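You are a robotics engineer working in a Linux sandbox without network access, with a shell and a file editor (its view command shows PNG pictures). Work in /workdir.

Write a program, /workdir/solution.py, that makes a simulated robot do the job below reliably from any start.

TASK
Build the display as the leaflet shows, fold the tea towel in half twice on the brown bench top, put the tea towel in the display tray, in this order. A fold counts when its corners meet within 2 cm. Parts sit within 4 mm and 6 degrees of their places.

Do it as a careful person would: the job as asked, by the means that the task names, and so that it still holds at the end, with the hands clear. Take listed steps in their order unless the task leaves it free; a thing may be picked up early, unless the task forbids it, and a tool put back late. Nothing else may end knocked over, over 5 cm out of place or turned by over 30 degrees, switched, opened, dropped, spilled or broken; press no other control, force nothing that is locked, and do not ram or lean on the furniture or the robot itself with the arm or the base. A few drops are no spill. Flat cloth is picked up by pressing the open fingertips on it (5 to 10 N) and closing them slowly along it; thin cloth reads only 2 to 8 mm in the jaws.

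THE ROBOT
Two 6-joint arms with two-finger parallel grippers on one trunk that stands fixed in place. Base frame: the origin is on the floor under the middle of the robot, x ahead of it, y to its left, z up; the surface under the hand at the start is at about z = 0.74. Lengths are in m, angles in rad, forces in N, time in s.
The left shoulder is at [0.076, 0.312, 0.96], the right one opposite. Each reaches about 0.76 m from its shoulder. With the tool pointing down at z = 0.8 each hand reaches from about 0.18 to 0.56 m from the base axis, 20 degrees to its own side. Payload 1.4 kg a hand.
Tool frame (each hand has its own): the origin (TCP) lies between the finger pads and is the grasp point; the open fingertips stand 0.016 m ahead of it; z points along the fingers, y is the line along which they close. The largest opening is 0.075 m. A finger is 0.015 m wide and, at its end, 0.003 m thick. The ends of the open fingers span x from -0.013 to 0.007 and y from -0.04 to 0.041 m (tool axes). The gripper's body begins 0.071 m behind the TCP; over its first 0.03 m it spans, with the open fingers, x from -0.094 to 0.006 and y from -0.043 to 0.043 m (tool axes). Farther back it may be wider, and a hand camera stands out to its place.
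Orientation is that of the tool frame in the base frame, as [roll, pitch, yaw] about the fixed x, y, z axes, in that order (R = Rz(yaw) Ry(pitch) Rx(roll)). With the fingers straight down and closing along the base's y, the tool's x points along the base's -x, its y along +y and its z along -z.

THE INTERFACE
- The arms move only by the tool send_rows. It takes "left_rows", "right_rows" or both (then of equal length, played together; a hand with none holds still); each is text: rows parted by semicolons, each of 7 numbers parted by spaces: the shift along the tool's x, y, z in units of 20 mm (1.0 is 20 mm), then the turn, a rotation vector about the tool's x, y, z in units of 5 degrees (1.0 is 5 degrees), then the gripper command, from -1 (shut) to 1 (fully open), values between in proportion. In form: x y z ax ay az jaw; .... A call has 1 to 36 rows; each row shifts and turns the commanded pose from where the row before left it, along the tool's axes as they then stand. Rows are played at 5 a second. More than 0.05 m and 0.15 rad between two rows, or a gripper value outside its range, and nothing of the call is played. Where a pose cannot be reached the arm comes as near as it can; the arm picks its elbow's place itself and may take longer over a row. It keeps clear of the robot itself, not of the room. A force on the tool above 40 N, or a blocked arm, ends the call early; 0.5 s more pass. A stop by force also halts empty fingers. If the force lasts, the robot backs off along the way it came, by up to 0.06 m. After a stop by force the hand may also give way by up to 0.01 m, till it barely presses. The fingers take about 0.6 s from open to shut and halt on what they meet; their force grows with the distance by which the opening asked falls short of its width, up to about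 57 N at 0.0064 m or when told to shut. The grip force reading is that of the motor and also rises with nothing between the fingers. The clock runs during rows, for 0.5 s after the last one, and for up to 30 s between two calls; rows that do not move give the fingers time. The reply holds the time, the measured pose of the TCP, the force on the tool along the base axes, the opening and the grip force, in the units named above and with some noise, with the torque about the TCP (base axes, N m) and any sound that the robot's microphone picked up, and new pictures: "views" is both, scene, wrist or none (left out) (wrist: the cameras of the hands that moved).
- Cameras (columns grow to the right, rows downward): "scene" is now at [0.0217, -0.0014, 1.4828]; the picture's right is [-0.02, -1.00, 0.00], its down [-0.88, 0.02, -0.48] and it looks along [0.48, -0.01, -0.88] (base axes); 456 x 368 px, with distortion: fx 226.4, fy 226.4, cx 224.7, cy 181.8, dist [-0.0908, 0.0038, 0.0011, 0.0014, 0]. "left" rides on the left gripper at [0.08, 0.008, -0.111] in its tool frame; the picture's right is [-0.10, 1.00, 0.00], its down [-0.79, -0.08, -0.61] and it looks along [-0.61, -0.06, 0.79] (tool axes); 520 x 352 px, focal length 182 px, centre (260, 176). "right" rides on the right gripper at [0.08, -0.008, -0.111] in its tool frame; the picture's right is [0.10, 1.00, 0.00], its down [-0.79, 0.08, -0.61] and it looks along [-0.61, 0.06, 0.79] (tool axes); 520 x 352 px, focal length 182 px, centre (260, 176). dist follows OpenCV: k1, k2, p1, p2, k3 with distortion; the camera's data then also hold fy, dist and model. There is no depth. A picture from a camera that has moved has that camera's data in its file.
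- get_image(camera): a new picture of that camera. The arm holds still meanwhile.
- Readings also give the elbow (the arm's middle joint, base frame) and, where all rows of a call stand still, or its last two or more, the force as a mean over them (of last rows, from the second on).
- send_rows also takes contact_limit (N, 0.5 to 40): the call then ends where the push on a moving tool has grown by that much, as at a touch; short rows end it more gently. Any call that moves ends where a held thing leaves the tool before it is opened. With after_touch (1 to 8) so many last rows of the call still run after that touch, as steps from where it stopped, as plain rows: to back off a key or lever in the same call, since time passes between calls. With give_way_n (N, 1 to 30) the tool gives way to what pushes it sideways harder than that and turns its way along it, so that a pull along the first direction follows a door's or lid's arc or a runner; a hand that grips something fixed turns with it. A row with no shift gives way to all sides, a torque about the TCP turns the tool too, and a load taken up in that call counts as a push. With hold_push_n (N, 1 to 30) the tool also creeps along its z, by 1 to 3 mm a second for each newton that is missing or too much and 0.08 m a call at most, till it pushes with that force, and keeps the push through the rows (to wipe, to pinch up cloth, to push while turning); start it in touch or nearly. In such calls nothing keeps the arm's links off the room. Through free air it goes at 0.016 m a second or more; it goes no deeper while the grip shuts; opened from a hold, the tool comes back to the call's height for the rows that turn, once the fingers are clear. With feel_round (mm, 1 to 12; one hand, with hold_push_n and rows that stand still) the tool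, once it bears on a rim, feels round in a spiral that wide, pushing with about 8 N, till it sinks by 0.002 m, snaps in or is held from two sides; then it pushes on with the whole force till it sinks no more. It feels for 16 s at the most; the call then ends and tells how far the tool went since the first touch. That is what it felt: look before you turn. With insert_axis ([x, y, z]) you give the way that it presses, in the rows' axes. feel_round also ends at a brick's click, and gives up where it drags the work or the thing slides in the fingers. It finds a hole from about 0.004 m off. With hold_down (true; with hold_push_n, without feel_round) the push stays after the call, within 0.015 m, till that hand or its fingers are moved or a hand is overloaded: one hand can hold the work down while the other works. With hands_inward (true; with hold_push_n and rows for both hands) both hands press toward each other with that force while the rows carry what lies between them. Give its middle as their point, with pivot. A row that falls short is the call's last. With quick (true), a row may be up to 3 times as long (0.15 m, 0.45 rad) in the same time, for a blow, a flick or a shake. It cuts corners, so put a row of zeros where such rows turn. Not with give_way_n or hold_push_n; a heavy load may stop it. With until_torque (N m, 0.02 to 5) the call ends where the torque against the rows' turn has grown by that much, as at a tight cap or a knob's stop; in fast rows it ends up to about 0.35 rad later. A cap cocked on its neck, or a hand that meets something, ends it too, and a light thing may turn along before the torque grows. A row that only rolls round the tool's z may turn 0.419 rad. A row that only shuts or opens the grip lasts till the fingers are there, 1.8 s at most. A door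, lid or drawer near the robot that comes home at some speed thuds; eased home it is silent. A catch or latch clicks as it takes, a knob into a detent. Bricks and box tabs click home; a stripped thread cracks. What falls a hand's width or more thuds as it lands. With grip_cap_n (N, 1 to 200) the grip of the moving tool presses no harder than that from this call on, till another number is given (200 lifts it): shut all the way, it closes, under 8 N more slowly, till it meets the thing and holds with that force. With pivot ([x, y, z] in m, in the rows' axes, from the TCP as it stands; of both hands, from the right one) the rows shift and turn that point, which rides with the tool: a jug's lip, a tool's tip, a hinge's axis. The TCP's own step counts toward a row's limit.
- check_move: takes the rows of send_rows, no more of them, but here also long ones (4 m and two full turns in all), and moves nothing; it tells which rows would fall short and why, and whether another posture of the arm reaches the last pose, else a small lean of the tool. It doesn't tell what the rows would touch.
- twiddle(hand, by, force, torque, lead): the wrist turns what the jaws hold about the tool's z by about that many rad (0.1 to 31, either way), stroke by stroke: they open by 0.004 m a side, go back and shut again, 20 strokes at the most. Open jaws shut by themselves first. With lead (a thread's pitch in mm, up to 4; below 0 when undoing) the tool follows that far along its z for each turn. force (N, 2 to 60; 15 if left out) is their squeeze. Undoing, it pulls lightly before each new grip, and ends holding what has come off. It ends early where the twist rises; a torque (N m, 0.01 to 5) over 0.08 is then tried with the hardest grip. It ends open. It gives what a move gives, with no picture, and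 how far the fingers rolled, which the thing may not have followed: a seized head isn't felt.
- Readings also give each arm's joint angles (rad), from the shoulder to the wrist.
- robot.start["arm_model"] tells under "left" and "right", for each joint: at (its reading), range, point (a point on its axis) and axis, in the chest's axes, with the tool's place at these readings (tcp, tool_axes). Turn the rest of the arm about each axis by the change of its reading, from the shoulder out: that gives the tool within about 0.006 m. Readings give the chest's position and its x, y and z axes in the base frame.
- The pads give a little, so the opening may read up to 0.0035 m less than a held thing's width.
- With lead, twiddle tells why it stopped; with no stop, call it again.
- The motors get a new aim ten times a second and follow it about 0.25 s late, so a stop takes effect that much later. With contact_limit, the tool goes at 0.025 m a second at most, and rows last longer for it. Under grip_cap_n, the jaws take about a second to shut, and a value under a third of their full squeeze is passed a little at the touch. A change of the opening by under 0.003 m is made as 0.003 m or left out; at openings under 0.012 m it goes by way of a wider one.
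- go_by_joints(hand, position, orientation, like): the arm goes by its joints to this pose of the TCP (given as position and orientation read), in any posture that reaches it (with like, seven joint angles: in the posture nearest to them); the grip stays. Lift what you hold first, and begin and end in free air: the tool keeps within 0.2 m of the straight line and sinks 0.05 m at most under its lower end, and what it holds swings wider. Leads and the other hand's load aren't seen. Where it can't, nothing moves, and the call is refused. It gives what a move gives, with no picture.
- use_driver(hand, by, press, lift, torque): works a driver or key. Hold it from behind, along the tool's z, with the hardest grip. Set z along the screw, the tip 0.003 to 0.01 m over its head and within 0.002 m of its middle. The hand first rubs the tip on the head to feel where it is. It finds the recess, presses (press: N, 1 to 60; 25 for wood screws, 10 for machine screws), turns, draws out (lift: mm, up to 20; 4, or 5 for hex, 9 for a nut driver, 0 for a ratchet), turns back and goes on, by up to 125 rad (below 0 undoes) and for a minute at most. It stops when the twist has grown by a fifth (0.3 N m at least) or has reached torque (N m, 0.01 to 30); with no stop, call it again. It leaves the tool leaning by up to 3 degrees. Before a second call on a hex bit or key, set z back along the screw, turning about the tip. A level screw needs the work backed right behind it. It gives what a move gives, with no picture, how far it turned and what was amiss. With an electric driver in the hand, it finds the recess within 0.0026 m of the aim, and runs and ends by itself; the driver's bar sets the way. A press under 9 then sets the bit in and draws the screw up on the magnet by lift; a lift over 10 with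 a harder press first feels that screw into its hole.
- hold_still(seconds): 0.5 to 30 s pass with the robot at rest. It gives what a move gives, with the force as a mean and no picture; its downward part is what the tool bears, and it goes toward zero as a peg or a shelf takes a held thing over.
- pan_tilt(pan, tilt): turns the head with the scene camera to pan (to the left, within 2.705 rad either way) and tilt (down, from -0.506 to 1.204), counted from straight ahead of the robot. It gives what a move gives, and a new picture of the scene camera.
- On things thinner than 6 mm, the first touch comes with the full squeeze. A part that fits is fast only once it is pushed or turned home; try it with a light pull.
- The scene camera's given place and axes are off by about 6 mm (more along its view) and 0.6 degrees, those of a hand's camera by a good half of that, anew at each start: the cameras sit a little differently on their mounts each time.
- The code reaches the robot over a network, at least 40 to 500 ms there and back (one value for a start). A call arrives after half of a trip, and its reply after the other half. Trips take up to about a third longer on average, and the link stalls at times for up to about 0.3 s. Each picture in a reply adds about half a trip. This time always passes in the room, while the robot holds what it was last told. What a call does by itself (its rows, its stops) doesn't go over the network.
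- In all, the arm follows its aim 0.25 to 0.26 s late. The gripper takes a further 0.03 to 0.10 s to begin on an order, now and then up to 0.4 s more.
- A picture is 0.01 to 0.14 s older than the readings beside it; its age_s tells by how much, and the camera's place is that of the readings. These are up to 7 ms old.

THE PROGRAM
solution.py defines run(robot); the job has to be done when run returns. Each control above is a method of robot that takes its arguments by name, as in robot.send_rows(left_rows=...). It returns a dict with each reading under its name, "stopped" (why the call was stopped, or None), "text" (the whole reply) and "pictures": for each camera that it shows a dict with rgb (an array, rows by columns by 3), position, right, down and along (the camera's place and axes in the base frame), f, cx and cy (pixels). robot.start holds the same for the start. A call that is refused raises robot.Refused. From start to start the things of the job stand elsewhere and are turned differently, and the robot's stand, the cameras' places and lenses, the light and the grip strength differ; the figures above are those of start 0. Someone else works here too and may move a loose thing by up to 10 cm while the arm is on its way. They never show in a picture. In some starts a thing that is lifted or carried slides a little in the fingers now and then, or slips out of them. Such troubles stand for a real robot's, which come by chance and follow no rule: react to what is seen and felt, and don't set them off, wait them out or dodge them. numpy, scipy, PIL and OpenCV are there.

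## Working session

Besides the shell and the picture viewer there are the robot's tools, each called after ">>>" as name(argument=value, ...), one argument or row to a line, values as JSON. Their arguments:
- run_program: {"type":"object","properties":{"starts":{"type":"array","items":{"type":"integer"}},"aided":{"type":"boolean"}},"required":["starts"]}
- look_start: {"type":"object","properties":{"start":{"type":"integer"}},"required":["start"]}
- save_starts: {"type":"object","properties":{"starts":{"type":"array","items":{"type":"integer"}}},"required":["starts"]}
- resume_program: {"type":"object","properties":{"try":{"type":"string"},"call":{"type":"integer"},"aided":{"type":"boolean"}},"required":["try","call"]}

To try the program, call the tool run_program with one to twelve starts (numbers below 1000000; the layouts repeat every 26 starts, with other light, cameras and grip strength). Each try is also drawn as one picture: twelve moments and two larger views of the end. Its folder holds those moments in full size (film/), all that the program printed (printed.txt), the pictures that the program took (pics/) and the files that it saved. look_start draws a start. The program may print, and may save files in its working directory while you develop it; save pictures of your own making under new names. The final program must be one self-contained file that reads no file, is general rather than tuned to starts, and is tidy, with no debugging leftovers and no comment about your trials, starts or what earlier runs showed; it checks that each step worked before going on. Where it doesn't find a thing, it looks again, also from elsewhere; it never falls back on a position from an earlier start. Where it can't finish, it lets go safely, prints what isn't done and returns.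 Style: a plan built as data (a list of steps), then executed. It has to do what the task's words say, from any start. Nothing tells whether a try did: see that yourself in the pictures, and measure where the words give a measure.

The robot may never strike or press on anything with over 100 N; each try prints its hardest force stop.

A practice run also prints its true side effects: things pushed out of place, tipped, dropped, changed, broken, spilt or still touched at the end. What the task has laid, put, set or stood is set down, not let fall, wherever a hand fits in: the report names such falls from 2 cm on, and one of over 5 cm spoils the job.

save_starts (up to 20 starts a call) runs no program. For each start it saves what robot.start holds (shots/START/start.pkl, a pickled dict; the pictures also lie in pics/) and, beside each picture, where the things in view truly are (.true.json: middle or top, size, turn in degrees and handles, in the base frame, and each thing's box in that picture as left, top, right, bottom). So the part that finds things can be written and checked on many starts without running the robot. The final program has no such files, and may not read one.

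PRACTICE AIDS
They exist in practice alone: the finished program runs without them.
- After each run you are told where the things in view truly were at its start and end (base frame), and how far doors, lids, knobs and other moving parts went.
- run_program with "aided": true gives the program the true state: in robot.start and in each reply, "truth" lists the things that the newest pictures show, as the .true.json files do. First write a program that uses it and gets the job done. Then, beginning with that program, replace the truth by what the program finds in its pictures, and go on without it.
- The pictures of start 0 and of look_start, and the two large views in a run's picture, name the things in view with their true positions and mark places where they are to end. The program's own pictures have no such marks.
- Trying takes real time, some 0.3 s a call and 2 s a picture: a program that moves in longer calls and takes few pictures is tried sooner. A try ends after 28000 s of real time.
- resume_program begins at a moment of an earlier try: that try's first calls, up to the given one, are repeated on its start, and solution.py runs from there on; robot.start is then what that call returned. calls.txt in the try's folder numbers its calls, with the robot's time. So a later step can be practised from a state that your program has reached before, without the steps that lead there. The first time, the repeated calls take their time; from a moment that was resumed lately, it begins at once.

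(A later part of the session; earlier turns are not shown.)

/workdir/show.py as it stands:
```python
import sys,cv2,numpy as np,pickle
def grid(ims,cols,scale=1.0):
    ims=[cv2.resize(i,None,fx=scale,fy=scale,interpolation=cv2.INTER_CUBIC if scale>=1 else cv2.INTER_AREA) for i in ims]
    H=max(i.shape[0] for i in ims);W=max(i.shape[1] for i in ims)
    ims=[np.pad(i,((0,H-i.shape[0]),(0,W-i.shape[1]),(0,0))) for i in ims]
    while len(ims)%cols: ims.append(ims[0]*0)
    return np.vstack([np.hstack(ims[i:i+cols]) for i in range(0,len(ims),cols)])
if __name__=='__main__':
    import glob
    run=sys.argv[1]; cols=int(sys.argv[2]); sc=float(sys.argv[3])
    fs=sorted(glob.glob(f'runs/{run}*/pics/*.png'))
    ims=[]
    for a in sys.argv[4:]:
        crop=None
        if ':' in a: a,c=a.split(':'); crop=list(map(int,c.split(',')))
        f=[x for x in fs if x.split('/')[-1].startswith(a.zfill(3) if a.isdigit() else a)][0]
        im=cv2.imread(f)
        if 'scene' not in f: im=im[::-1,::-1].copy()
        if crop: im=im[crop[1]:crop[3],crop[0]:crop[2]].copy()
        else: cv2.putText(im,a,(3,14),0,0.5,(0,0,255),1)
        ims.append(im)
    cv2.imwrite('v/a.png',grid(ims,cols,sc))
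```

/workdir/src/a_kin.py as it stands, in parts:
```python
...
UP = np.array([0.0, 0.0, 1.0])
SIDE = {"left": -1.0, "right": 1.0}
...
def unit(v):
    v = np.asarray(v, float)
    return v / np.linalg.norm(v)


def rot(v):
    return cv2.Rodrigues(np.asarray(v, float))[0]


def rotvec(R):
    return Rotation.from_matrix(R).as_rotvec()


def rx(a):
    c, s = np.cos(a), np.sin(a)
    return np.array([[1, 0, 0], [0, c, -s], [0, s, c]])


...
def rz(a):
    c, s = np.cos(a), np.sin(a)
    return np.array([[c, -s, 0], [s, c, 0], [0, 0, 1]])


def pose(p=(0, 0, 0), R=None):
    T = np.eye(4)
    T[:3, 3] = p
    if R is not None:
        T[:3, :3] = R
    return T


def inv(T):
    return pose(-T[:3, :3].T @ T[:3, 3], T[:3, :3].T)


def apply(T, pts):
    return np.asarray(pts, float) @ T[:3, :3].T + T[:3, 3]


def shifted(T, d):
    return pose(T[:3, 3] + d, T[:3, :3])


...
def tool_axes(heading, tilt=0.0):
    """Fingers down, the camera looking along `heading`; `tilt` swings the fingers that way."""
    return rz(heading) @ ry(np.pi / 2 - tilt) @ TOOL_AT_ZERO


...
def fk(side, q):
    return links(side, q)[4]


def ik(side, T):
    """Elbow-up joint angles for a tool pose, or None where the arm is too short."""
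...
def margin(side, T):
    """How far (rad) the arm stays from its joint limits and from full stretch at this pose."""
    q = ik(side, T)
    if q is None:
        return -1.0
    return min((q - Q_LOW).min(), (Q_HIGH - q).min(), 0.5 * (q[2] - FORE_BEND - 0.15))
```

```bash
cd /workdir; cat > src/b_motion.py <<'E'


OPENING = 0.075
DEAD_BAND = np.radians([[-0.38, -1.45, -0.9, -0.9, -0.75, -0.75], [0.35, 1.2, 0.6, 0.7, 0.6, 0.65]])


def jaw_for(width):
    return float(np.clip(2 * width / OPENING - 1, -1, 1))


def blend(A, B, t):
    R = rot(rotvec(B[:3, :3] @ A[:3, :3].T) * t) @ A[:3, :3]
    return pose(A[:3, 3] + (B[:3, 3] - A[:3, 3]) * t, R)


def gap(A, B):
    """Distance and angle between two poses."""
    return np.linalg.norm(A[:3, 3] - B[:3, 3]), np.linalg.norm(rotvec(A[:3, :3].T @ B[:3, :3]))


def line(A, B, step=0.025, turn=0.12):
    d, a = gap(A, B)
    n = max(1, int(np.ceil(max(d / step, a / turn))))
    return [blend(A, B, (k + 1) / n) for k in range(n)]


class Arm:
    """One arm as its motors report it, with the aim that it was last given."""

    def __init__(self, side, reply):
        self.side = side
        self.jaw = 1.0
        self.band = DEAD_BAND.copy()
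        self.read(reply)
        self.aim = self.q.copy()

    def read(self, reply):
        s = self.side
        self.motor = pose(reply[s + "_position"], Rotation.from_euler("xyz", reply[s + "_orientation"]).as_matrix())
        self.q = np.delete(np.array(reply[s + "_joint angles"], float), 2)
        self.width = reply[s + "_gripper_width"]
        self.force = np.array(reply[s + "_contact_force"])

    def aims_for(self, qs):
        """Aims that lead each joint by its friction band, so that the arm itself follows qs."""
        aims, here, lead = [], self.q.copy(), np.clip(self.aim - self.q, self.band[0], self.band[1])
        for q in qs:
            d = q - here
            going = np.abs(d) > np.radians(0.07)
            lead = np.where(going, np.where(d > 0, self.band[1], self.band[0]), lead)
            here = np.where(going, q, here)
            aims.append(q + lead)
        return aims

    def rows_for(self, aims, jaws):
        rows, T = [], fk(self.side, self.aim)
        for q, jaw in zip(aims, jaws):
            N = fk(self.side, q)
            D = inv(T) @ N
            rows.append([*(D[:3, 3] / 0.02), *(rotvec(D[:3, :3]) / np.radians(5)), jaw])
            T = N
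        return rows
E
cat > exp/dev2.py <<'E'

class Rig:
    def __init__(s,robot):
        s.robot=robot; s.arm={h:Arm(h,robot.start) for h in SIDE}; s.log=[]
    def take(s,r):
        for a in s.arm.values(): a.read(r)
        s.last=r; return r
    def goj(s,h,T):
        q=ik(h,T)
        r=s.robot.go_by_joints(hand=h,position=T[:3,3].tolist(),orientation=Rotation.from_matrix(T[:3,:3]).as_euler('xyz').tolist(),like=np.insert(q,2,0).tolist())
        s.arm[h].aim=q; return s.take(r)
    def aims(s,h,aims,jaws=None,**kw):
        a=s.arm[h]
        if jaws is None: jaws=[a.jaw]*len(aims)
        for i in range(0,len(aims),36):
            rows=a.rows_for(aims[i:i+36],jaws[i:i+36])
            r=s.take(s.robot.send_rows(**{h+'_rows':'; '.join(' '.join(f'{v:.5f}' for v in x) for x in rows)},**kw))
            a.aim=aims[i:i+36][-1]; a.jaw=jaws[i:i+36][-1]
        return r
    def move(s,h,T,step=0.025,turn=0.08,hold=1,**kw):
        a=s.arm[h]
        qs=[ik(h,x) for x in line(fk(h,a.q),T,step,turn)]
        am=a.aims_for(qs); am+= [am[-1]]*hold
        return s.aims(h,am,**kw)
    def grip(s,h,j,n=4,**kw): return s.aims(h,[s.arm[h].aim]*n,[j]*n,**kw)
    def snap(s,c,tag=''):
        r=s.robot.get_image(camera=c); p=r['pictures'][c]
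        s.log.append(dict(cam=c,pic=p,tag=tag,truth=r.get('truth'),**({} if c=='scene' else dict(q=s.arm[c].q,aim=s.arm[c].aim,T=s.arm[c].motor,width=s.arm[c].width)),arms={h:(a.q,a.width) for h,a in s.arm.items()})); return p
    def dump(s): pickle.dump(s.log,open('log.pkl','wb'))
E
cat > exp/e3.py <<'E'
def run(robot):
    g=Rig(robot); rng=np.random.default_rng(1)
    tr={t['name']:t for t in robot.start['truth'] if 'centre' in t}
    try:
        for h in SIDE:
            g.goj(h,pose([0.45,-0.3*SIDE[h],1.15],tool_axes(-0.5*SIDE[h],1.6)))
            for w in [0.075,0.05,0.03,0.012,0.0,0.075]:
                g.grip(h,jaw_for(w),6); g.snap(h,'jaw')
            g.goj(h,pose([0.25,-0.5*SIDE[h],1.0],tool_axes(-0.5*SIDE[h],0.2)))
        g.snap('scene')
        for h,name in [('right','display tray'),('left','post block')]:
            c=np.array(tr[name]['centre']); 
            if h=='right': c=c+rz(np.radians(tr[name]['yaw']))[:,1]*0.08
            else: c=c+[-0.06,0,0]
            n=0
            while n<16:
                hd=rng.uniform(-2,2); tl=rng.uniform(-0.4,0.6); R=tool_axes(hd,tl)@rx(rng.uniform(-0.25,0.25))
                d=rng.uniform(0.05,0.2)
                p=c-(R[:,2]*0.8-R[:,0]*0.2)*d+rng.uniform(-0.04,0.04,3)
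                T=pose(p,R)
                if margin(h,T)<0.1 or p[2]<(0.82 if h=='right' else 0.89) or apply(T,[0.08,0,-0.111])[2]<p[2]+0.04: continue
                n+=1
                a=g.arm[h]; q=ik(h,T)
                m=int(np.abs(q-a.q).max()/0.07)+2
                qs=[ik(h,shifted(fk(h,a.q+(q-a.q)*(k+1)/m),UP*0.03*np.sin(np.pi*(k+1)/m))) for k in range(m)]
                qs=[x if x is not None else a.q+(q-a.q)*(k+1)/m for k,x in enumerate(qs)]
                am=a.aims_for(qs); g.aims(h,am+[am[-1]]*2)
                e=[]
                for it in range(3):
                    e.append(np.linalg.norm(a.motor[:3,3]-p)*1000)
                    if it<2: g.move(h,T)
                print(h,n,np.round(e,1),np.degrees(q-a.q).round(2))
                g.snap(h,'view')
            g.goj(h,pose([0.25,-0.5*SIDE[h],1.0],tool_axes(-0.5*SIDE[h],0.2)))
    finally: g.dump()
E
cat src/a_kin.py src/b_motion.py exp/dev.py exp/dev2.py exp/e3.py > solution.py
```

```text
(no output)
```

>>> run_program(
  starts=[3,9,12],
  aided=true,
)

```text
start 3: the program ran to its end; ended at 291 s after 168 calls; force stops 0; side effects: none; picture: runs/007_start3/film.png
truly, at the start (base frame, m): display tray middle [0.502, -0.433, 0.754], turned 29.0 degrees; sign post middle [0.595, 0.437, 0.799], turned -177.0 degrees; sign post middle [0.598, 0.393, 0.799], turned -177.0 degrees; dark green sign middle [0.327, 0.401, 0.765], turned -114.0 degrees; cream label block middle [0.436, 0.314, 0.763], turned -56.0 degrees; little woven hoop middle [0.602, 0.328, 0.788], turned -87.0 degrees; tea towel middle [0.375, 0.009, 0.741], its own corners [[0.199, -0.216, 0.741], [0.515, -0.234, 0.745], [0.544, 0.226, 0.741], [0.227, 0.244, 0.741]], 100% lying open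; brown bench top top [0.58, 0.0, 0.74], turned -90.0 degrees; display tray top [0.508, -0.443, 0.745], turned 29.0 degrees; post block middle [0.599, 0.378, 0.751], turned -87.0 degrees; display leaflet middle [0.688, 0.004, 0.873], turned -96.0 degrees
truly, at the end (base frame, m): display tray middle [0.502, -0.433, 0.754], turned 29.0 degrees; sign post middle [0.595, 0.437, 0.799], turned -177.0 degrees; sign post middle [0.598, 0.393, 0.799], turned -177.0 degrees; dark green sign middle [0.327, 0.401, 0.765], turned -114.0 degrees; cream label block middle [0.436, 0.314, 0.763], turned -56.0 degrees; little woven hoop middle [0.602, 0.328, 0.788], turned -87.0 degrees; tea towel middle [0.375, 0.009, 0.741], its own corners [[0.199, -0.216, 0.741], [0.515, -0.234, 0.745], [0.544, 0.226, 0.741], [0.227, 0.244, 0.741]], 100% lying open; brown bench top top [0.58, 0.0, 0.74], turned -90.0 degrees; display tray top [0.508, -0.443, 0.745], turned 29.0 degrees; post block middle [0.599, 0.378, 0.751], turned -87.0 degrees
right 1 [2.4 4.4 1.6] [-0.21 -0.21 -0.04  0.08  0.03  0.26]
right 2 [3.3 2.2 3. ] [-0.09  0.06  0.28  0.29  0.05  0.1 ]
right 3 [1.2 3.2 1.5] [ 0.   -0.14 -0.11  0.44  0.07  0.43]
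right 4 [3.3 1.1 2.4] [-0.01 -0.23 -0.02  0.37  0.25 -0.18]
right 5 [2.4 0.8 1.5] [-0.16 -0.16  0.12 -0.08 -0.02  0.2 ]
right 6 [3.5 1.6 2. ] [ 0.18 -0.24 -0.07  0.06 -0.1   0.06]
right 7 [3.  2.8 0.9] [ 0.02 -0.05 -0.04  0.22  0.1   0.1 ]
right 8 [2.5 1.4 1.3] [-0.02  0.27 -0.3   0.04  0.09  0.01]
right 9 [3.4 2.6 1.9] [-0.18 -0.05  0.1  -0.4   0.07 -0.29]
right 10 [3.3 1.9 3.7] [ 0.01 -0.1   0.44  0.23  0.03 -0.1 ]
right 11 [3.4 2.7 1.9] [-0.   -0.05  0.42 -0.26 -0.1  -0.28]
right 12 [3.1 1.5 2.8] [-0.27  0.49  0.08 -0.39 -0.02 -0.28]
right 13 [3.2 2.3 0.9] [-0.03 -0.12  0.07  0.08  0.05 -0.46]
right 14 [2.7 1.4 3.7] [ 0.06  0.28  0.18  0.29 -0.09 -0.07]
right 15 [2.3 1.4 1.9] [-0.2  -0.05 -0.15 -0.12 -0.1  -0.1 ]
right 16 [2.2 1.2 2.1] [-0.22 -0.07 -0.17  0.47  0.02 -0.  ]
left 1 [3.4 4.4 3.7] [-0.06  0.16  0.6  -0.5   0.17 -0.14]
left 2 [2.4 1.3 1.3] [ 0.05 -0.24  0.23 -0.31  0.11  0.03]
left 3 [1.8 1.  0.6] [-0.1   0.1  -0.15  0.21 -0.08 -0.07]
left 4 [1.8 1.8 2.5] [-0.    0.18  0.35 -0.51  0.09 -0.09]
left 5 [1.8 2.  1.9] [-0.03 -0.08 -0.35  0.44  0.11  0.17]
left 6 [0.8 0.7 0.6] [ 0.01  0.15 -0.11  0.02  0.09  0.35]
left 7 [1.4 1.6 1.7] [ 0.18 -0.1  -0.01 -0.24  0.11  0.2 ]
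left 8 [2.1 1.9 2.7] [-0.05  0.29 -0.58 -0.06  0.22 -0.06]
left 9 [1.9 3.6 2.7] [ 0.11  0.22 -0.8   0.28 -0.15 -0.05]
left 10 [2.2 2.3 1.1] [-0.02 -0.23  0.25 -0.17  0.    0.18]
left 11 [1.8 1.8 2.2] [ 0.04  0.35 -0.51 -0.08 -0.07  0.15]
left 12 [0.5 2.1 1.1] [ 0.03  0.1  -0.16  0.36  0.19  0.06]
left 13 [1.8 0.9 1.9] [ 0.1   0.17  0.   -0.37 -0.02  0.27]
left 14 [0.8 0.7 0.8] [-0.01  0.24 -0.24  0.24  0.18  0.16]
left 15 [3.3 2.3 2.7] [ 0.22  0.04  0.31 -0.22 -0.09  0.12]
left 16 [1.2 1.9 1.7] [-0.11  0.01 -0.31 -0.04  0.06  0.17]

start 9: the program crashed; ended at 127 s after 77 calls; force stops 0; side effects: none; picture: runs/007_start9/film.png
truly, at the start (base frame, m): display tray middle [0.337, -0.321, 0.754], turned -95.0 degrees; sign post middle [0.419, 0.512, 0.799], turned -150.0 degrees; sign post middle [0.441, 0.473, 0.799], turned -150.0 degrees; dark green sign middle [0.247, 0.535, 0.765], turned 173.0 degrees; cream label block middle [0.482, 0.305, 0.763], turned 180.0 degrees; little woven hoop middle [0.473, 0.416, 0.788], turned -60.0 degrees; tea towel middle [0.345, 0.06, 0.741], its own corners [[0.179, -0.173, 0.741], [0.496, -0.177, 0.745], [0.504, 0.285, 0.741], [0.187, 0.288, 0.741]], 100% lying open; brown bench top top [0.53, 0.05, 0.74], turned -90.0 degrees; display tray top [0.325, -0.32, 0.745], turned -95.0 degrees; post block middle [0.448, 0.46, 0.751], turned -60.0 degrees
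truly, at the end (base frame, m): display tray middle [0.337, -0.321, 0.754], turned -95.0 degrees; sign post middle [0.419, 0.512, 0.799], turned -150.0 degrees; sign post middle [0.441, 0.473, 0.799], turned -150.0 degrees; dark green sign middle [0.247, 0.535, 0.765], turned 173.0 degrees; cream label block middle [0.482, 0.305, 0.763], turned 180.0 degrees; little woven hoop middle [0.473, 0.416, 0.788], turned -60.0 degrees; tea towel middle [0.345, 0.06, 0.741], its own corners [[0.179, -0.173, 0.741], [0.496, -0.177, 0.745], [0.504, 0.285, 0.741], [0.187, 0.288, 0.741]], 100% lying open; brown bench top top [0.53, 0.05, 0.74], turned -90.0 degrees; display tray top [0.325, -0.32, 0.745], turned -95.0 degrees; post block middle [0.448, 0.46, 0.751], turned -60.0 degrees
right 1 [4.9 1.3 3.8] [ 0.02  0.81  0.1   0.03 -0.03  0.07]
right 2 [3.  1.7 2.9] [-0.24 -0.5  -0.    0.03 -0.11 -0.07]
right 3 [1.9 3.1 3.6] [-0.11  0.06  0.46 -0.03 -0.12  0.03]
right 4 [2.3 2.1 2.7] [-0.13 -0.08  0.33  0.1   0.07  0.18]
right 5 [3.1 2.1 1.9] [-0.08  0.23  0.11 -0.55  0.11 -0.03]
right 6 [1.9 1.3 0.9] [ 0.11  0.04 -0.02  0.16  0.03  0.05]
right 7 [4.  2.  1.5] [-0.27 -0.17  0.11  0.05 -0.08  0.05]
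right 8 [2.9 2.1 1.5] [-0.09  0.1   0.11  0.21  0.01 -0.13]
right 9 [0.5 1.8 1.9] [ 0.05 -0.11  0.58 -0.32  0.06 -0.15]
right 10 [3.5 1.2 3.1] [-0.3   0.01  0.23  0.14 -0.01 -0.23]
right 11 [1.3 3.2 2. ] [ 0.07 -0.13 -0.26  0.26 -0.04 -0.29]
Traceback (most recent call last):
  File "solution.py", line 274, in run
    am=a.aims_for(qs); g.aims(h,am+[am[-1]]*2)
                       ~~~~~~^^^^^^^^^^^^^^^^^
  File "solution.py", line 235, in aims
    r=s.take(s.robot.send_rows(**{h+'_rows':'; '.join(' '.join(f'{v:.5f}' for v in x) for x in rows)},**kw))
             ~~~~~~~~~~~~~~~~~^^^^^^^^^^^^^^^^^^^^^^^^^^^^^^^^^^^^^^^^^^^^^^^^^^^^^^^^^^^^^^^^^^^^^^^^^^^^^
Refused: row 1 steps farther than a row can; nothing moved

start 12: the program crashed; ended at 225 s after 128 calls; force stops 0; side effects: none; picture: runs/007_start12/film.png
truly, at the start (base frame, m): display tray middle [0.426, -0.482, 0.754], turned 85.0 degrees; sign post middle [0.509, 0.353, 0.799], turned 156.0 degrees; sign post middle [0.49, 0.312, 0.799], turned 156.0 degrees; dark green sign middle [0.321, 0.248, 0.765], turned -9.0 degrees; cream label block middle [0.272, 0.389, 0.763], turned 69.0 degrees; little woven hoop middle [0.464, 0.252, 0.788], turned -114.0 degrees; tea towel middle [0.395, -0.04, 0.741], its own corners [[0.229, -0.273, 0.741], [0.546, -0.277, 0.745], [0.554, 0.185, 0.741], [0.237, 0.188, 0.741]], 100% lying open; brown bench top top [0.58, -0.05, 0.74], turned -90.0 degrees; display tray top [0.438, -0.483, 0.745], turned 85.0 degrees; post block middle [0.484, 0.298, 0.751], turned -114.0 degrees
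truly, at the end (base frame, m): display tray middle [0.426, -0.482, 0.754], turned 85.0 degrees; sign post middle [0.509, 0.353, 0.799], turned 156.0 degrees; sign post middle [0.49, 0.312, 0.799], turned 156.0 degrees; dark green sign middle [0.321, 0.248, 0.765], turned -9.0 degrees; cream label block middle [0.272, 0.389, 0.763], turned 69.0 degrees; little woven hoop middle [0.464, 0.252, 0.788], turned -114.0 degrees; tea towel middle [0.395, -0.04, 0.741], its own corners [[0.229, -0.273, 0.741], [0.546, -0.277, 0.745], [0.554, 0.185, 0.741], [0.237, 0.188, 0.741]], 100% lying open; brown bench top top [0.58, -0.05, 0.74], turned -90.0 degrees; display tray top [0.438, -0.483, 0.745], turned 85.0 degrees; post block middle [0.484, 0.298, 0.751], turned -114.0 degrees
right 1 [0.7 1.6 2.7] [-0.27 -0.45 -0.03  0.01 -0.05 -0.15]
right 2 [3.5 3.9 2.5] [-0.09 -0.03 -0.42  0.34 -0.06 -0.03]
right 3 [1.4 2.  1.4] [-0.06  0.1  -0.09 -0.21 -0.04 -0.04]
right 4 [3.3 0.9 2.2] [-0.02 -0.01 -0.17 -0.35  0.14  0.25]
right 5 [3.8 2.6 1.7] [0.03 0.32 0.01 0.18 0.18 0.07]
right 6 [2.9 0.5 0.8] [-0.04 -0.01  0.04 -0.23  0.08  0.02]
right 7 [2.1 1.2 1.7] [-0.11  0.29 -0.18 -0.04 -0.02  0.01]
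right 8 [1.4 0.4 0.8] [ 0.04 -0.03  0.17 -0.11  0.11  0.35]
right 9 [2.  1.6 2.5] [ 0.02 -0.16 -0.13 -0.02  0.19  0.19]
right 10 [1.9 1.5 2.8] [ 0.18 -0.05 -0.08 -0.31 -0.02  0.38]
right 11 [4.1 1.7 2. ] [-0.07  0.07 -0.09 -0.17  0.19 -0.18]
right 12 [2.1 3.1 4.8] [-0.03 -0.1  -0.56 -0.17  0.06  0.08]
right 13 [1.8 2.8 1.2] [ 0.16 -0.38  0.25  0.05 -0.04 -0.03]
right 14 [4.2 0.9 0.9] [-0.   -0.24  0.    0.01 -0.04 -0.12]
right 15 [1.7 2.3 1.5] [ 0.18  0.27 -0.44  0.13  0.1   0.35]
right 16 [4.7 1.  2.8] [ 0.24  0.4   0.19 -0.21  0.16  0.16]
left 1 [1.7 1.4 1.4] [-0.02  0.05  0.17  0.16 -0.17  0.15]
left 2 [3.3 0.7 4.1] [ 0.07 -0.46 -0.22 -0.08  0.13 -0.2 ]
left 3 [2.5 1.9 0.3] [ 0.06  0.12 -0.05  0.11  0.12 -0.05]
left 4 [3.5 3.  1.7] [ 0.16 -0.23  0.15 -0.    0.06  0.02]
left 5 [1.8 3.  0.7] [ 0.11 -0.07  0.01  0.12  0.21 -0.06]
left 6 [2.9 1.4 2.3] [-0.09  0.38  0.03  0.04  0.12 -0.03]
left 7 [1.3 3.  0.4] [ 0.04 -0.09 -0.03  0.01  0.05  0.22]
Traceback (most recent call last):
  File "solution.py", line 274, in run
    am=a.aims_for(qs); g.aims(h,am+[am[-1]]*2)
                       ~~~~~~^^^^^^^^^^^^^^^^^
  File "solution.py", line 235, in aims
    r=s.take(s.robot.send_rows(**{h+'_rows':'; '.join(' '.join(f'{v:.5f}' for v in x) for x in rows)},**kw))
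             ~~~~~~~~~~~~~~~~~^^^^^^^^^^^^^^^^^^^^^^^^^^^^^^^^^^^^^^^^^^^^^^^^^^^^^^^^^^^^^^^^^^^^^^^^^^^^^
Refused: row 1 steps farther than a row can; nothing moved
```

```bash
cd /workdir; cat > src/c_view.py <<'E'


class View:
    """A picture with its camera's lens and pose."""

    def __init__(self, picture):
        self.rgb = np.asarray(picture["rgb"], np.float32)
        self.height, self.width = self.rgb.shape[:2]
        axes = np.array([picture["right"], picture["down"], picture["along"]], float).T
        self.T = pose(picture["position"], Rotation.from_matrix(axes).as_matrix())
        self.f = np.array([picture["f"], picture.get("fy", picture["f"])], float)
        self.centre = np.array([picture["cx"], picture["cy"]], float) - 0.5
        self.dist = np.asarray(picture.get("dist", np.zeros(5)), float)
        self.blocked = np.zeros((self.height, self.width), bool)

    def pixels(self, P):
        """Pixels of points given in the camera's frame."""
        xy = P[..., :2] / np.maximum(P[..., 2:], 0.005)
        if self.dist.any():
            k1, k2, p1, p2, k3 = self.dist
            x, y = xy[..., 0], xy[..., 1]
            r2 = np.minimum(x * x + y * y, 3.0)
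            k = 1 + r2 * (k1 + r2 * (k2 + r2 * k3))
            xy = np.stack([x * k + 2 * p1 * x * y + p2 * (r2 + 2 * x * x), y * k + p1 * (r2 + 2 * y * y) + 2 * p2 * x * y], -1)
        return xy * self.f + self.centre

    def project(self, P):
        return self.pixels(apply(inv(self.T), P))

    def rays(self, uv):
        """Directions in the camera's frame through these pixels."""
        K = np.array([[self.f[0], 0, self.centre[0]], [0, self.f[1], self.centre[1]], [0, 0, 1]])
        xy = cv2.undistortPoints(np.asarray(uv, float).reshape(-1, 1, 2), K, self.dist).reshape(-1, 2)
        return np.c_[xy, np.ones(len(xy))]

    def on_level(self, uv, z):
        d = self.rays(uv) @ self.T[:3, :3].T
        return self.T[:3, 3] + d * ((z - self.T[2, 3]) / d[:, 2])[:, None]

    def shows(self, uv, border=3):
        u, v = uv[..., 0], uv[..., 1]
        inside = (u > border) & (v > border) & (u < self.width - 1 - border) & (v < self.height - 1 - border)
        col = np.clip(np.rint(u), 0, self.width - 1).astype(int)
        row = np.clip(np.rint(v), 0, self.height - 1).astype(int)
        return inside & ~self.blocked[row, col]


def sample(image, uv):
    """Bilinear samples of an image at an array of pixels."""
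    flat = np.asarray(uv, np.float32).reshape(-1, 2)
    pad = -len(flat) % 512
    grid = np.r_[flat, np.zeros((pad, 2), np.float32)].reshape(-1, 512, 2)
    if not len(grid):
        return np.zeros(uv.shape[:-1] + image.shape[2:], np.float32)
    out = cv2.remap(image, grid, None, cv2.INTER_LINEAR, borderMode=cv2.BORDER_REPLICATE)
    return out.reshape((-1,) + image.shape[2:])[:len(flat)].reshape(uv.shape[:-1] + image.shape[2:])
E
cat > t1.py <<'E'
import pickle,json
for f in ['a_kin','b_motion','c_view']: exec(open(f'src/{f}.py').read())
from show import grid
L=pickle.load(open('runs/007_start3/log.pkl','rb'))
def box_lines(t):
    s=np.array(t['size'])/2;T=pose(t['centre'],rz(np.radians(t['yaw'])))
    c=np.array([[x,y,z] for x in(-1,1) for y in (-1,1) for z in(-1,1)])*s
    return [apply(T,np.linspace(c[i],c[j],8)) for i in range(8) for j in range(i) if np.sum(c[i]!=c[j])==1]
ims=[]
for e in [L[i] for i in (13,14,15,29,30,31,1,3,4)]:
    v=View(e['pic']); im=e['pic']['rgb'][:,:,::-1].copy()
    for t in e['truth']:
        if 'size' in t and 'centre' in t and 'leaf' not in t['name'] and e['tag']=='view':
            for l in box_lines(t):
                if apply(inv(v.T),l)[:,2].min()>0.02: cv2.polylines(im,[(v.project(l)*16).astype(np.int32)],False,(0,255,0),1,cv2.LINE_AA,4)
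    ims.append(im[::-1,::-1])
cv2.imwrite('v/a.png',grid(ims,3))
E
python3 t1.py
```

```text
(no output)
```

View /workdir/v/a.png

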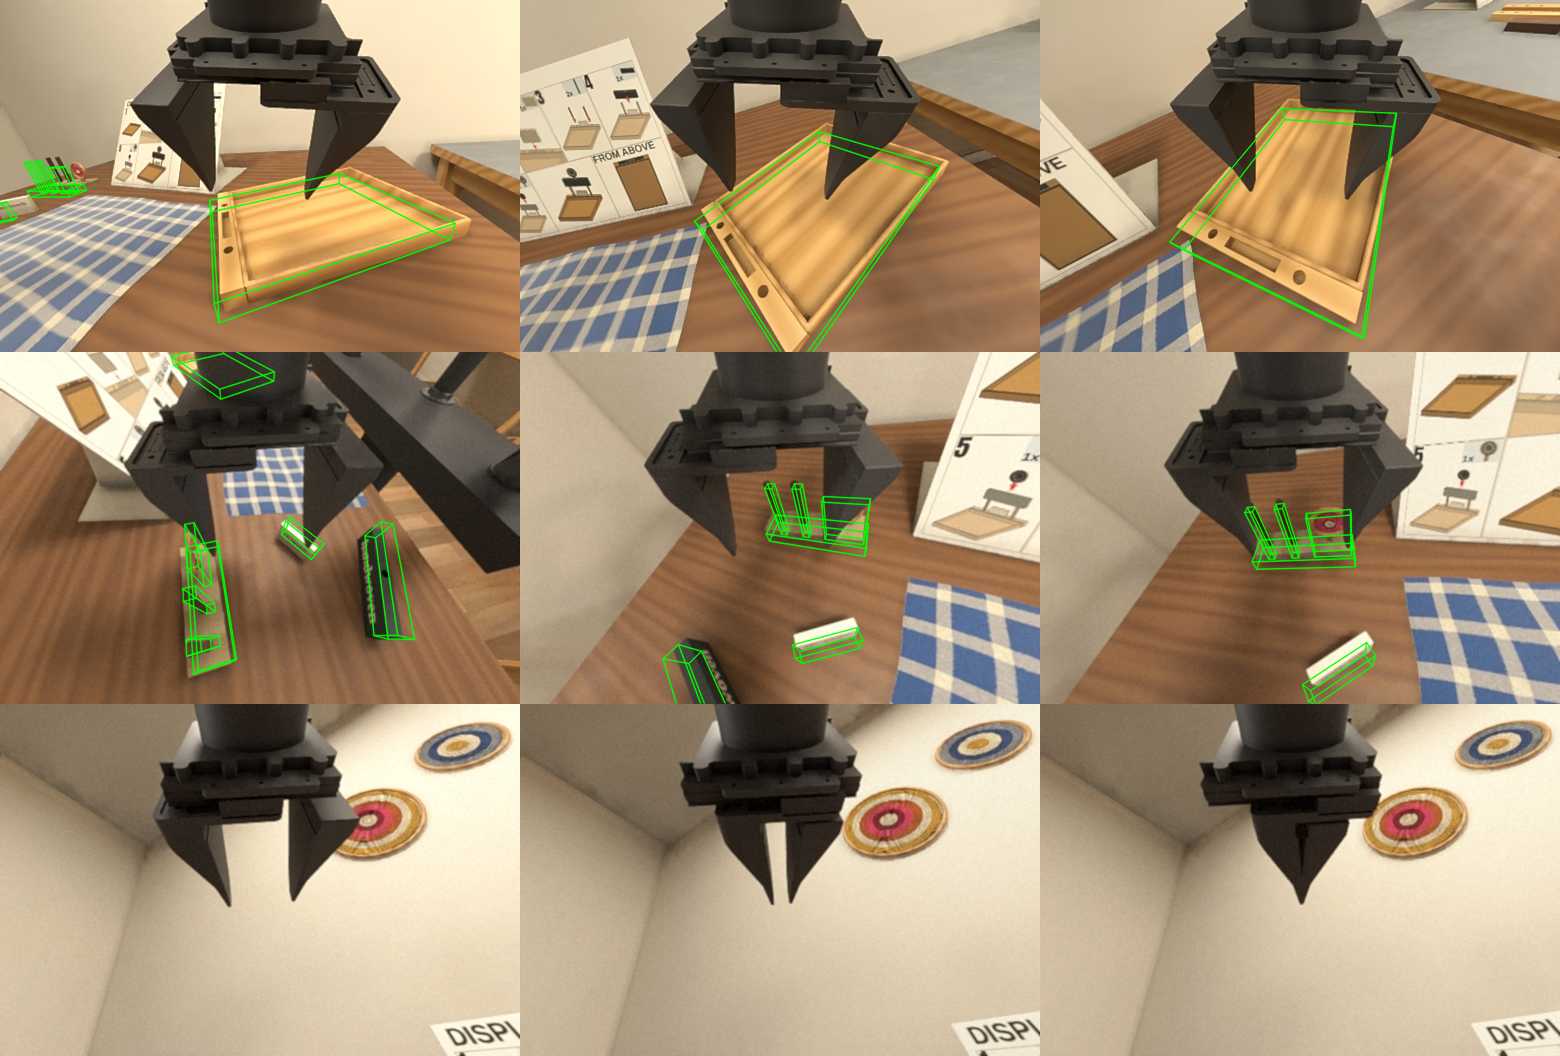

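```bash
cd /workdir; cat > exp/cal.py <<'E'
import pickle,json
for f in ['a_kin','b_motion','c_view']: exec(open(f'/workdir/src/{f}.py').read())
from show import grid
from scipy.optimize import least_squares
from scipy import ndimage
np.set_printoptions(precision=3,suppress=True,linewidth=180)
def seg(a,b,step=0.006,inset=0.002):
    a,b=np.array(a,float),np.array(b,float);L=np.linalg.norm(b-a);n=max(2,int(round(L/step)))
    t=np.linspace(0.06,0.94,n)[:,None]
    return a+(b-a)*t,np.tile((b-a)/L,(n,1))
def segn(a,b,n):
    a,b=np.array(a,float),np.array(b,float);t=np.linspace(0.1,0.9,n)[:,None]
    return a+(b-a)*t,np.tile(unit(b-a),(n,1))
def circ(c,r,n=14):
    a=np.arange(n)*2*np.pi/n
    return np.c_[c[0]+r*np.cos(a),c[1]+r*np.sin(a),c[2]+0*a],np.c_[-np.sin(a),np.cos(a),0*a]
def rect(x0,x1,y0,y1,z,nx,ny): return [segn([x0,y0,z],[x1,y0,z],nx),segn([x1,y0,z],[x1,y1,z],ny),segn([x1,y1,z],[x0,y1,z],nx),segn([x0,y1,z],[x0,y0,z],ny)]
def cat(l): return np.vstack([x[0] for x in l]),np.vstack([x[1] for x in l])
def box(size,cam,sil=False):
    h=np.array(size)/2;c=np.array([0,0,h[2]]);out=[]
    for ax in range(3):
        i,j=[k for k in range(3) if k!=ax]
        for si in(-1,1):
            for sj in(-1,1):
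                p=c.copy();p[i]+=si*h[i];p[j]+=sj*h[j]
                v=[(cam[i]-p[i])*si>0,(cam[j]-p[j])*sj>0]
                if (sum(v)==1) or (sum(v)==2 and not sil):
                    d=np.zeros(3);d[ax]=h[ax];out.append(seg(p-d,p+d))
    return cat(out)
def cyl(c,r,z0,z1,cam):
    d=cam[:2]-c;D=np.linalg.norm(d);a=np.arctan2(d[1],d[0]);b=np.arccos(min(1,r/D))
    return cat([seg([c[0]+r*np.cos(t),c[1]+r*np.sin(t),z0],[c[0]+r*np.cos(t),c[1]+r*np.sin(t),z1]) for t in (a+b,a-b)])
def prep(v):
    g=cv2.GaussianBlur(v.rgb,(0,0),0.6)
    v.gx=cv2.Sobel(g,cv2.CV_32F,1,0,ksize=1)/2;v.gy=cv2.Sobel(g,cv2.CV_32F,0,1,ksize=1)/2
def normals(v,P,Tn):
    uv=v.pixels(P);t=v.pixels(P+Tn*1e-3)-uv;t/=np.linalg.norm(t,axis=-1,keepdims=True)+1e-9
    return uv,np.stack([-t[...,1],t[...,0]],-1)
def find(v,P,Tn,R):
    uv,n=normals(v,P,Tn);o=np.arange(-R-0.5,R+0.51,0.5)
    t=np.c_[n[:,1],-n[:,0]]
    G=0
    for k in(-1,0,1):
        p=uv[:,None]+n[:,None]*o[None,:,None]+t[:,None]*k*0.8
        G=G+(sample(v.gx,p)*n[:,None,0:1]+sample(v.gy,p)*n[:,None,1:2])/3
    M=np.linalg.norm(G,axis=-1)
    pk=(M[:,1:-1]>=M[:,:-2])&(M[:,1:-1]>M[:,2:])
    S=np.where(pk,np.sqrt(M[:,1:-1])*np.exp(-0.5*(o[1:-1]/R)**2),0);i=S.argmax(1)+1;r=np.arange(len(P))
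    a,b,c=M[r,i-1],M[r,i],M[r,i+1]
    off=o[i]+0.5*np.clip(0.5*(a-c)/(a-2*b+c-1e-9),-1,1)
    ok=(S.max(1)>0)&(b>5)&v.shows(uv)&(P[:,2]>0.03)
    return uv+n*off[:,None],n,ok*np.minimum(1,b/20)
def gripmask(L,h):
    e=[e for e in L if e['cam']==h and e['tag']=='jaw'][0];g=e['pic']['rgb'].astype(float).mean(2)
    m=g<0.62*np.median(g);m=ndimage.binary_opening(m,iterations=1);lab,_=ndimage.label(m);m=lab==lab[330,260]
    return ndimage.binary_dilation(ndimage.binary_fill_holes(m),iterations=4)
TP=dict(hx=0.06,hy=0.15,hr=0.007,sx=0.036,sy=0.007,zr=0.028,ox=0.1175,oy=0.162,ix=0.1115,iy0=0.156,iy1=0.132,zt=0.028,ry=0.162,rx=0.1175)
def tray(p):
    l=[circ([s*p['hx'],p['hy'],p['zr']],p['hr']) for s in(-1,1)]+rect(-p['sx'],p['sx'],p['hy']-p['sy'],p['hy']+p['sy'],p['zr'],12,3)
    o=rect(-p['ox'],p['ox'],-p['oy'],0.138,p['zt'],25,30);l+=[o[0],o[1],o[3]]
    o=rect(-p['rx'],p['rx'],0.138,p['ry'],p['zr'],25,3);l+=[o[1],o[2],o[3]]
    l+=rect(-p['ix'],p['ix'],-p['iy0'],p['iy1'],p['zt'],25,30)
    return cat(l)
def world(truth,cam,h,tp=TP,adj=None):
    l=[]
    for k,t in enumerate(truth):
        if 'size' not in t or 'centre' not in t or 'leaf' in t['name'] or 'hoop' in t['name']: continue
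        if (t['name']=='display tray')!=(h=='right'): continue
        T=pose(np.array(t['centre'])-[0,0,t['size'][2]/2],rz(np.radians(t['yaw'])));c=apply(inv(T),cam)
        if adj and t['name'] in adj: T=T@adj[t['name']]
        if 'tray' in t['name']: e=tray(tp)
        elif 'sign post' in t['name']: e=cyl(np.zeros(2),0.006,0.03,0.105,c)
        else: e=box(t['size'],c)
        l.append((apply(T,e[0]),e[1]@T[:3,:3].T))
    return cat(l)
def delta(x): return pose(x[:3],rot(x[3:6]))
def fitview(v,edges,coarse=True):
    P,Tn=edges(v.T[:3,3])
    if coarse:
        C=inv(v.T);Pc=apply(C,P);Tc=Tn@C[:3,:3].T;k=(Pc[:,2]>0.05)&v.shows(v.pixels(Pc),10);Pc=Pc[k];Tc=Tc[k];_,n=normals(v,Pc,Tc)
        best=(-1,None)
        for a in np.arange(-6,6.1,0.5):
          for c in np.arange(-4,4.1,1.0):
            Rs=Rotation.from_rotvec(np.radians([[a,b,c] for b in np.arange(-6,6.1,0.5)])).as_matrix()
            uv=v.pixels(np.einsum('kij,nj->kni',Rs,Pc))
            m=np.linalg.norm(sample(v.gx,uv)*n[None,:,0:1]+sample(v.gy,uv)*n[None,:,1:2],axis=-1)
            s=(np.minimum(m,25)*v.shows(uv)).sum(1)
            if s.max()>best[0]: best=(s.max(),Rs[s.argmax()])
        v.T=v.T@pose(R=best[1].T)
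    for R in ([5,4,3,3,2,2,1.5] if coarse else [1.5]):
        P,Tn=edges(v.T[:3,3]);C=inv(v.T);Pc=apply(C,P)
        uv,n,w=find(v,Pc,Tn@C[:3,:3].T,R)
        res=lambda x:np.r_[((v.pixels(apply(delta(x),Pc))-uv)*n).sum(1)*w,x[:3]/0.02]
        s=least_squares(res,np.zeros(6),loss='cauchy',f_scale=R/4,x_scale=[1e-3]*3+[5e-3]*3)
        v.T=v.T@inv(delta(s.x))
    r=np.abs(s.fun[:-3][w>0]/w[w>0])
    return (w>0).sum(),np.median(r),(r<0.7).mean(),(uv,n,w)
def draw(v,P,scale=1):
    im=cv2.resize(v.rgb[:,:,::-1].astype(np.uint8),None,fx=scale,fy=scale,interpolation=cv2.INTER_CUBIC)
    uv=v.project(P);uv=uv[v.shows(uv)]
    for p in (uv+0.5)*scale-0.5: im[int(round(p[1])),int(round(p[0]))]=(255,0,255)
    return im[::-1,::-1].copy()
E
cat > t2.py <<'E'
exec(open('exp/cal.py').read())
OUT=[];ims=[]
for s in (3,9,12):
    L=pickle.load(open(f'runs/007_start{s}/log.pkl','rb'))
    truth=max([e['truth'] for e in L],key=len)
    M={h:gripmask(L,h) for h in SIDE}
    for i,e in enumerate(L):
        if e['tag']!='view': continue
        h=e['cam'];v=View(e['pic']);v.blocked=M[h];prep(v);T0=v.T.copy()
        ed=lambda c:world(truth,c,h)
        n,med,fr,_=fitview(v,ed)
        D=v.T@inv(T0);tcp=e['T'][:3,3]
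        OUT.append(dict(s=s,i=i,h=h,q=e['q'],aim=e['aim'],T0=T0,T=v.T,n=n,med=med,fr=fr,tool=e['T']))
        if s==3: print(s,i,h,n,'%.2f %.2f'%(med,fr),'tcp',((apply(D,tcp)-tcp)*1000).round(1),'rot(tool)',np.degrees(e['T'][:3,:3].T@rotvec(D[:3,:3])).round(1))
        if s==3 and i in (13,16,18,29,31,33): ims.append(draw(v,ed(v.T[:3,3])[0]))
pickle.dump(OUT,open('cal1.pkl','wb'))
cv2.imwrite('v/a.png',grid(ims,3))
E
time python3 t2.py
```

```text
3 13 right 249 0.29 0.74 tcp [-0.1  2.2 -3.9] rot(tool) [-2.3  2.6 -1.9]
3 14 right 227 0.22 0.81 tcp [-3.4  1.6 -2.1] rot(tool) [-1.   3.3 -2.3]
3 15 right 183 0.20 0.80 tcp [-4.3  4.1  1. ] rot(tool) [ 0.7  3.  -2.7]
3 16 right 156 0.37 0.85 tcp [ 2.8 -3.   0.1] rot(tool) [-2.4 -0.3 -3.7]
3 17 right 158 0.29 0.80 tcp [-1.1 -2.2  3.9] rot(tool) [-0.5  3.1 -3.7]
3 18 right 162 0.45 0.69 tcp [-1.3  9.9 -6.2] rot(tool) [-1.1 -1.5 -0.9]
3 19 right 153 0.29 0.81 tcp [ 1.7  2.7 -5.7] rot(tool) [-3.8  0.9 -2.1]
3 20 right 168 0.26 0.74 tcp [-7.6  3.8 -2.8] rot(tool) [ 1.3  1.7 -3.6]
3 21 right 138 0.21 0.91 tcp [-0.1 -6.3  2.2] rot(tool) [-2.4  0.1 -3.5]
3 22 right 189 0.26 0.75 tcp [-4.7  7.7 -2.7] rot(tool) [ 1.3  2.6 -2.8]
3 23 right 229 0.27 0.76 tcp [-6.3  0.9 -2. ] rot(tool) [-0.4  3.2 -4.1]
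3 24 right 187 0.22 0.78 tcp [-3.9  4.2 -1.8] rot(tool) [-0.   3.4 -3.2]
3 25 right 221 0.26 0.91 tcp [-4.4  0.4  0.3] rot(tool) [-1.   3.3 -4.1]
3 26 right 176 0.28 0.76 tcp [-3.7  8.1 -0.4] rot(tool) [ 1.9  1.7 -2.7]
3 27 right 162 0.30 0.75 tcp [ 2.   0.8 -5.3] rot(tool) [-3.7  0.3 -2.2]
3 28 right 218 0.37 0.74 tcp [-5.2  3.  -5.7] rot(tool) [ 1.3  2.9 -4. ]
3 29 left 292 0.26 0.85 tcp [ 2.8 -2.   1.8] rot(tool) [ 3.4 -0.1  1. ]
3 30 left 228 0.23 0.96 tcp [-1.5 -5.3  5.7] rot(tool) [-1.7  3.1  1.6]
3 31 left 175 0.26 0.92 tcp [-2.9 -1.1  3.5] rot(tool) [-1.3  3.9  1.5]
3 32 left 150 0.26 0.81 tcp [-1.9 -5.3  1.8] rot(tool) [0.8 2.6 0.3]
3 33 left 266 0.25 0.91 tcp [1.6 0.8 1.1] rot(tool) [ 3.4 -0.3  1.7]
3 34 left 287 0.27 0.93 tcp [-3.4  0.7  3.9] rot(tool) [-3.2  1.4  1.9]
3 35 left 192 0.38 0.71 tcp [-6.5 -3.4 -2.5] rot(tool) [-1.4  1.6  0.2]
3 36 left 185 0.43 0.66 tcp [-0.1 -1.4 -3.3] rot(tool) [1.8 0.4 0.8]
3 37 left 295 0.33 0.81 tcp [-2.6 -5.7  0.8] rot(tool) [-4.1  0.   1.2]
3 38 left 232 0.24 0.81 tcp [-1.4 -6.1  2.6] rot(tool) [ 2.3  2.2 -0. ]
3 39 left 255 0.28 0.89 tcp [-1.5 -3.6  1.9] rot(tool) [-4.1 -0.1 -0.1]
3 40 left 153 0.22 0.88 tcp [-2.2 -5.   2.4] rot(tool) [ 0.8  3.2 -0.2]
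3 41 left 277 0.20 0.86 tcp [-1.9 -2.8 -0.6] rot(tool) [ 3.1  0.6 -0.2]
3 42 left 300 0.22 0.96 tcp [-3.9 -0.3  2.7] rot(tool) [-3.2  1.4  2. ]
3 43 left 175 0.25 0.77 tcp [  1.3 -10.1  -3.1] rot(tool) [-4.6  0.8 -0.4]
3 44 left 293 0.29 0.78 tcp [4.  1.1 2.8] rot(tool) [3.2 0.3 1.7]
real	0m16.692s
user	0m16.639s
sys	0m0.160s
```

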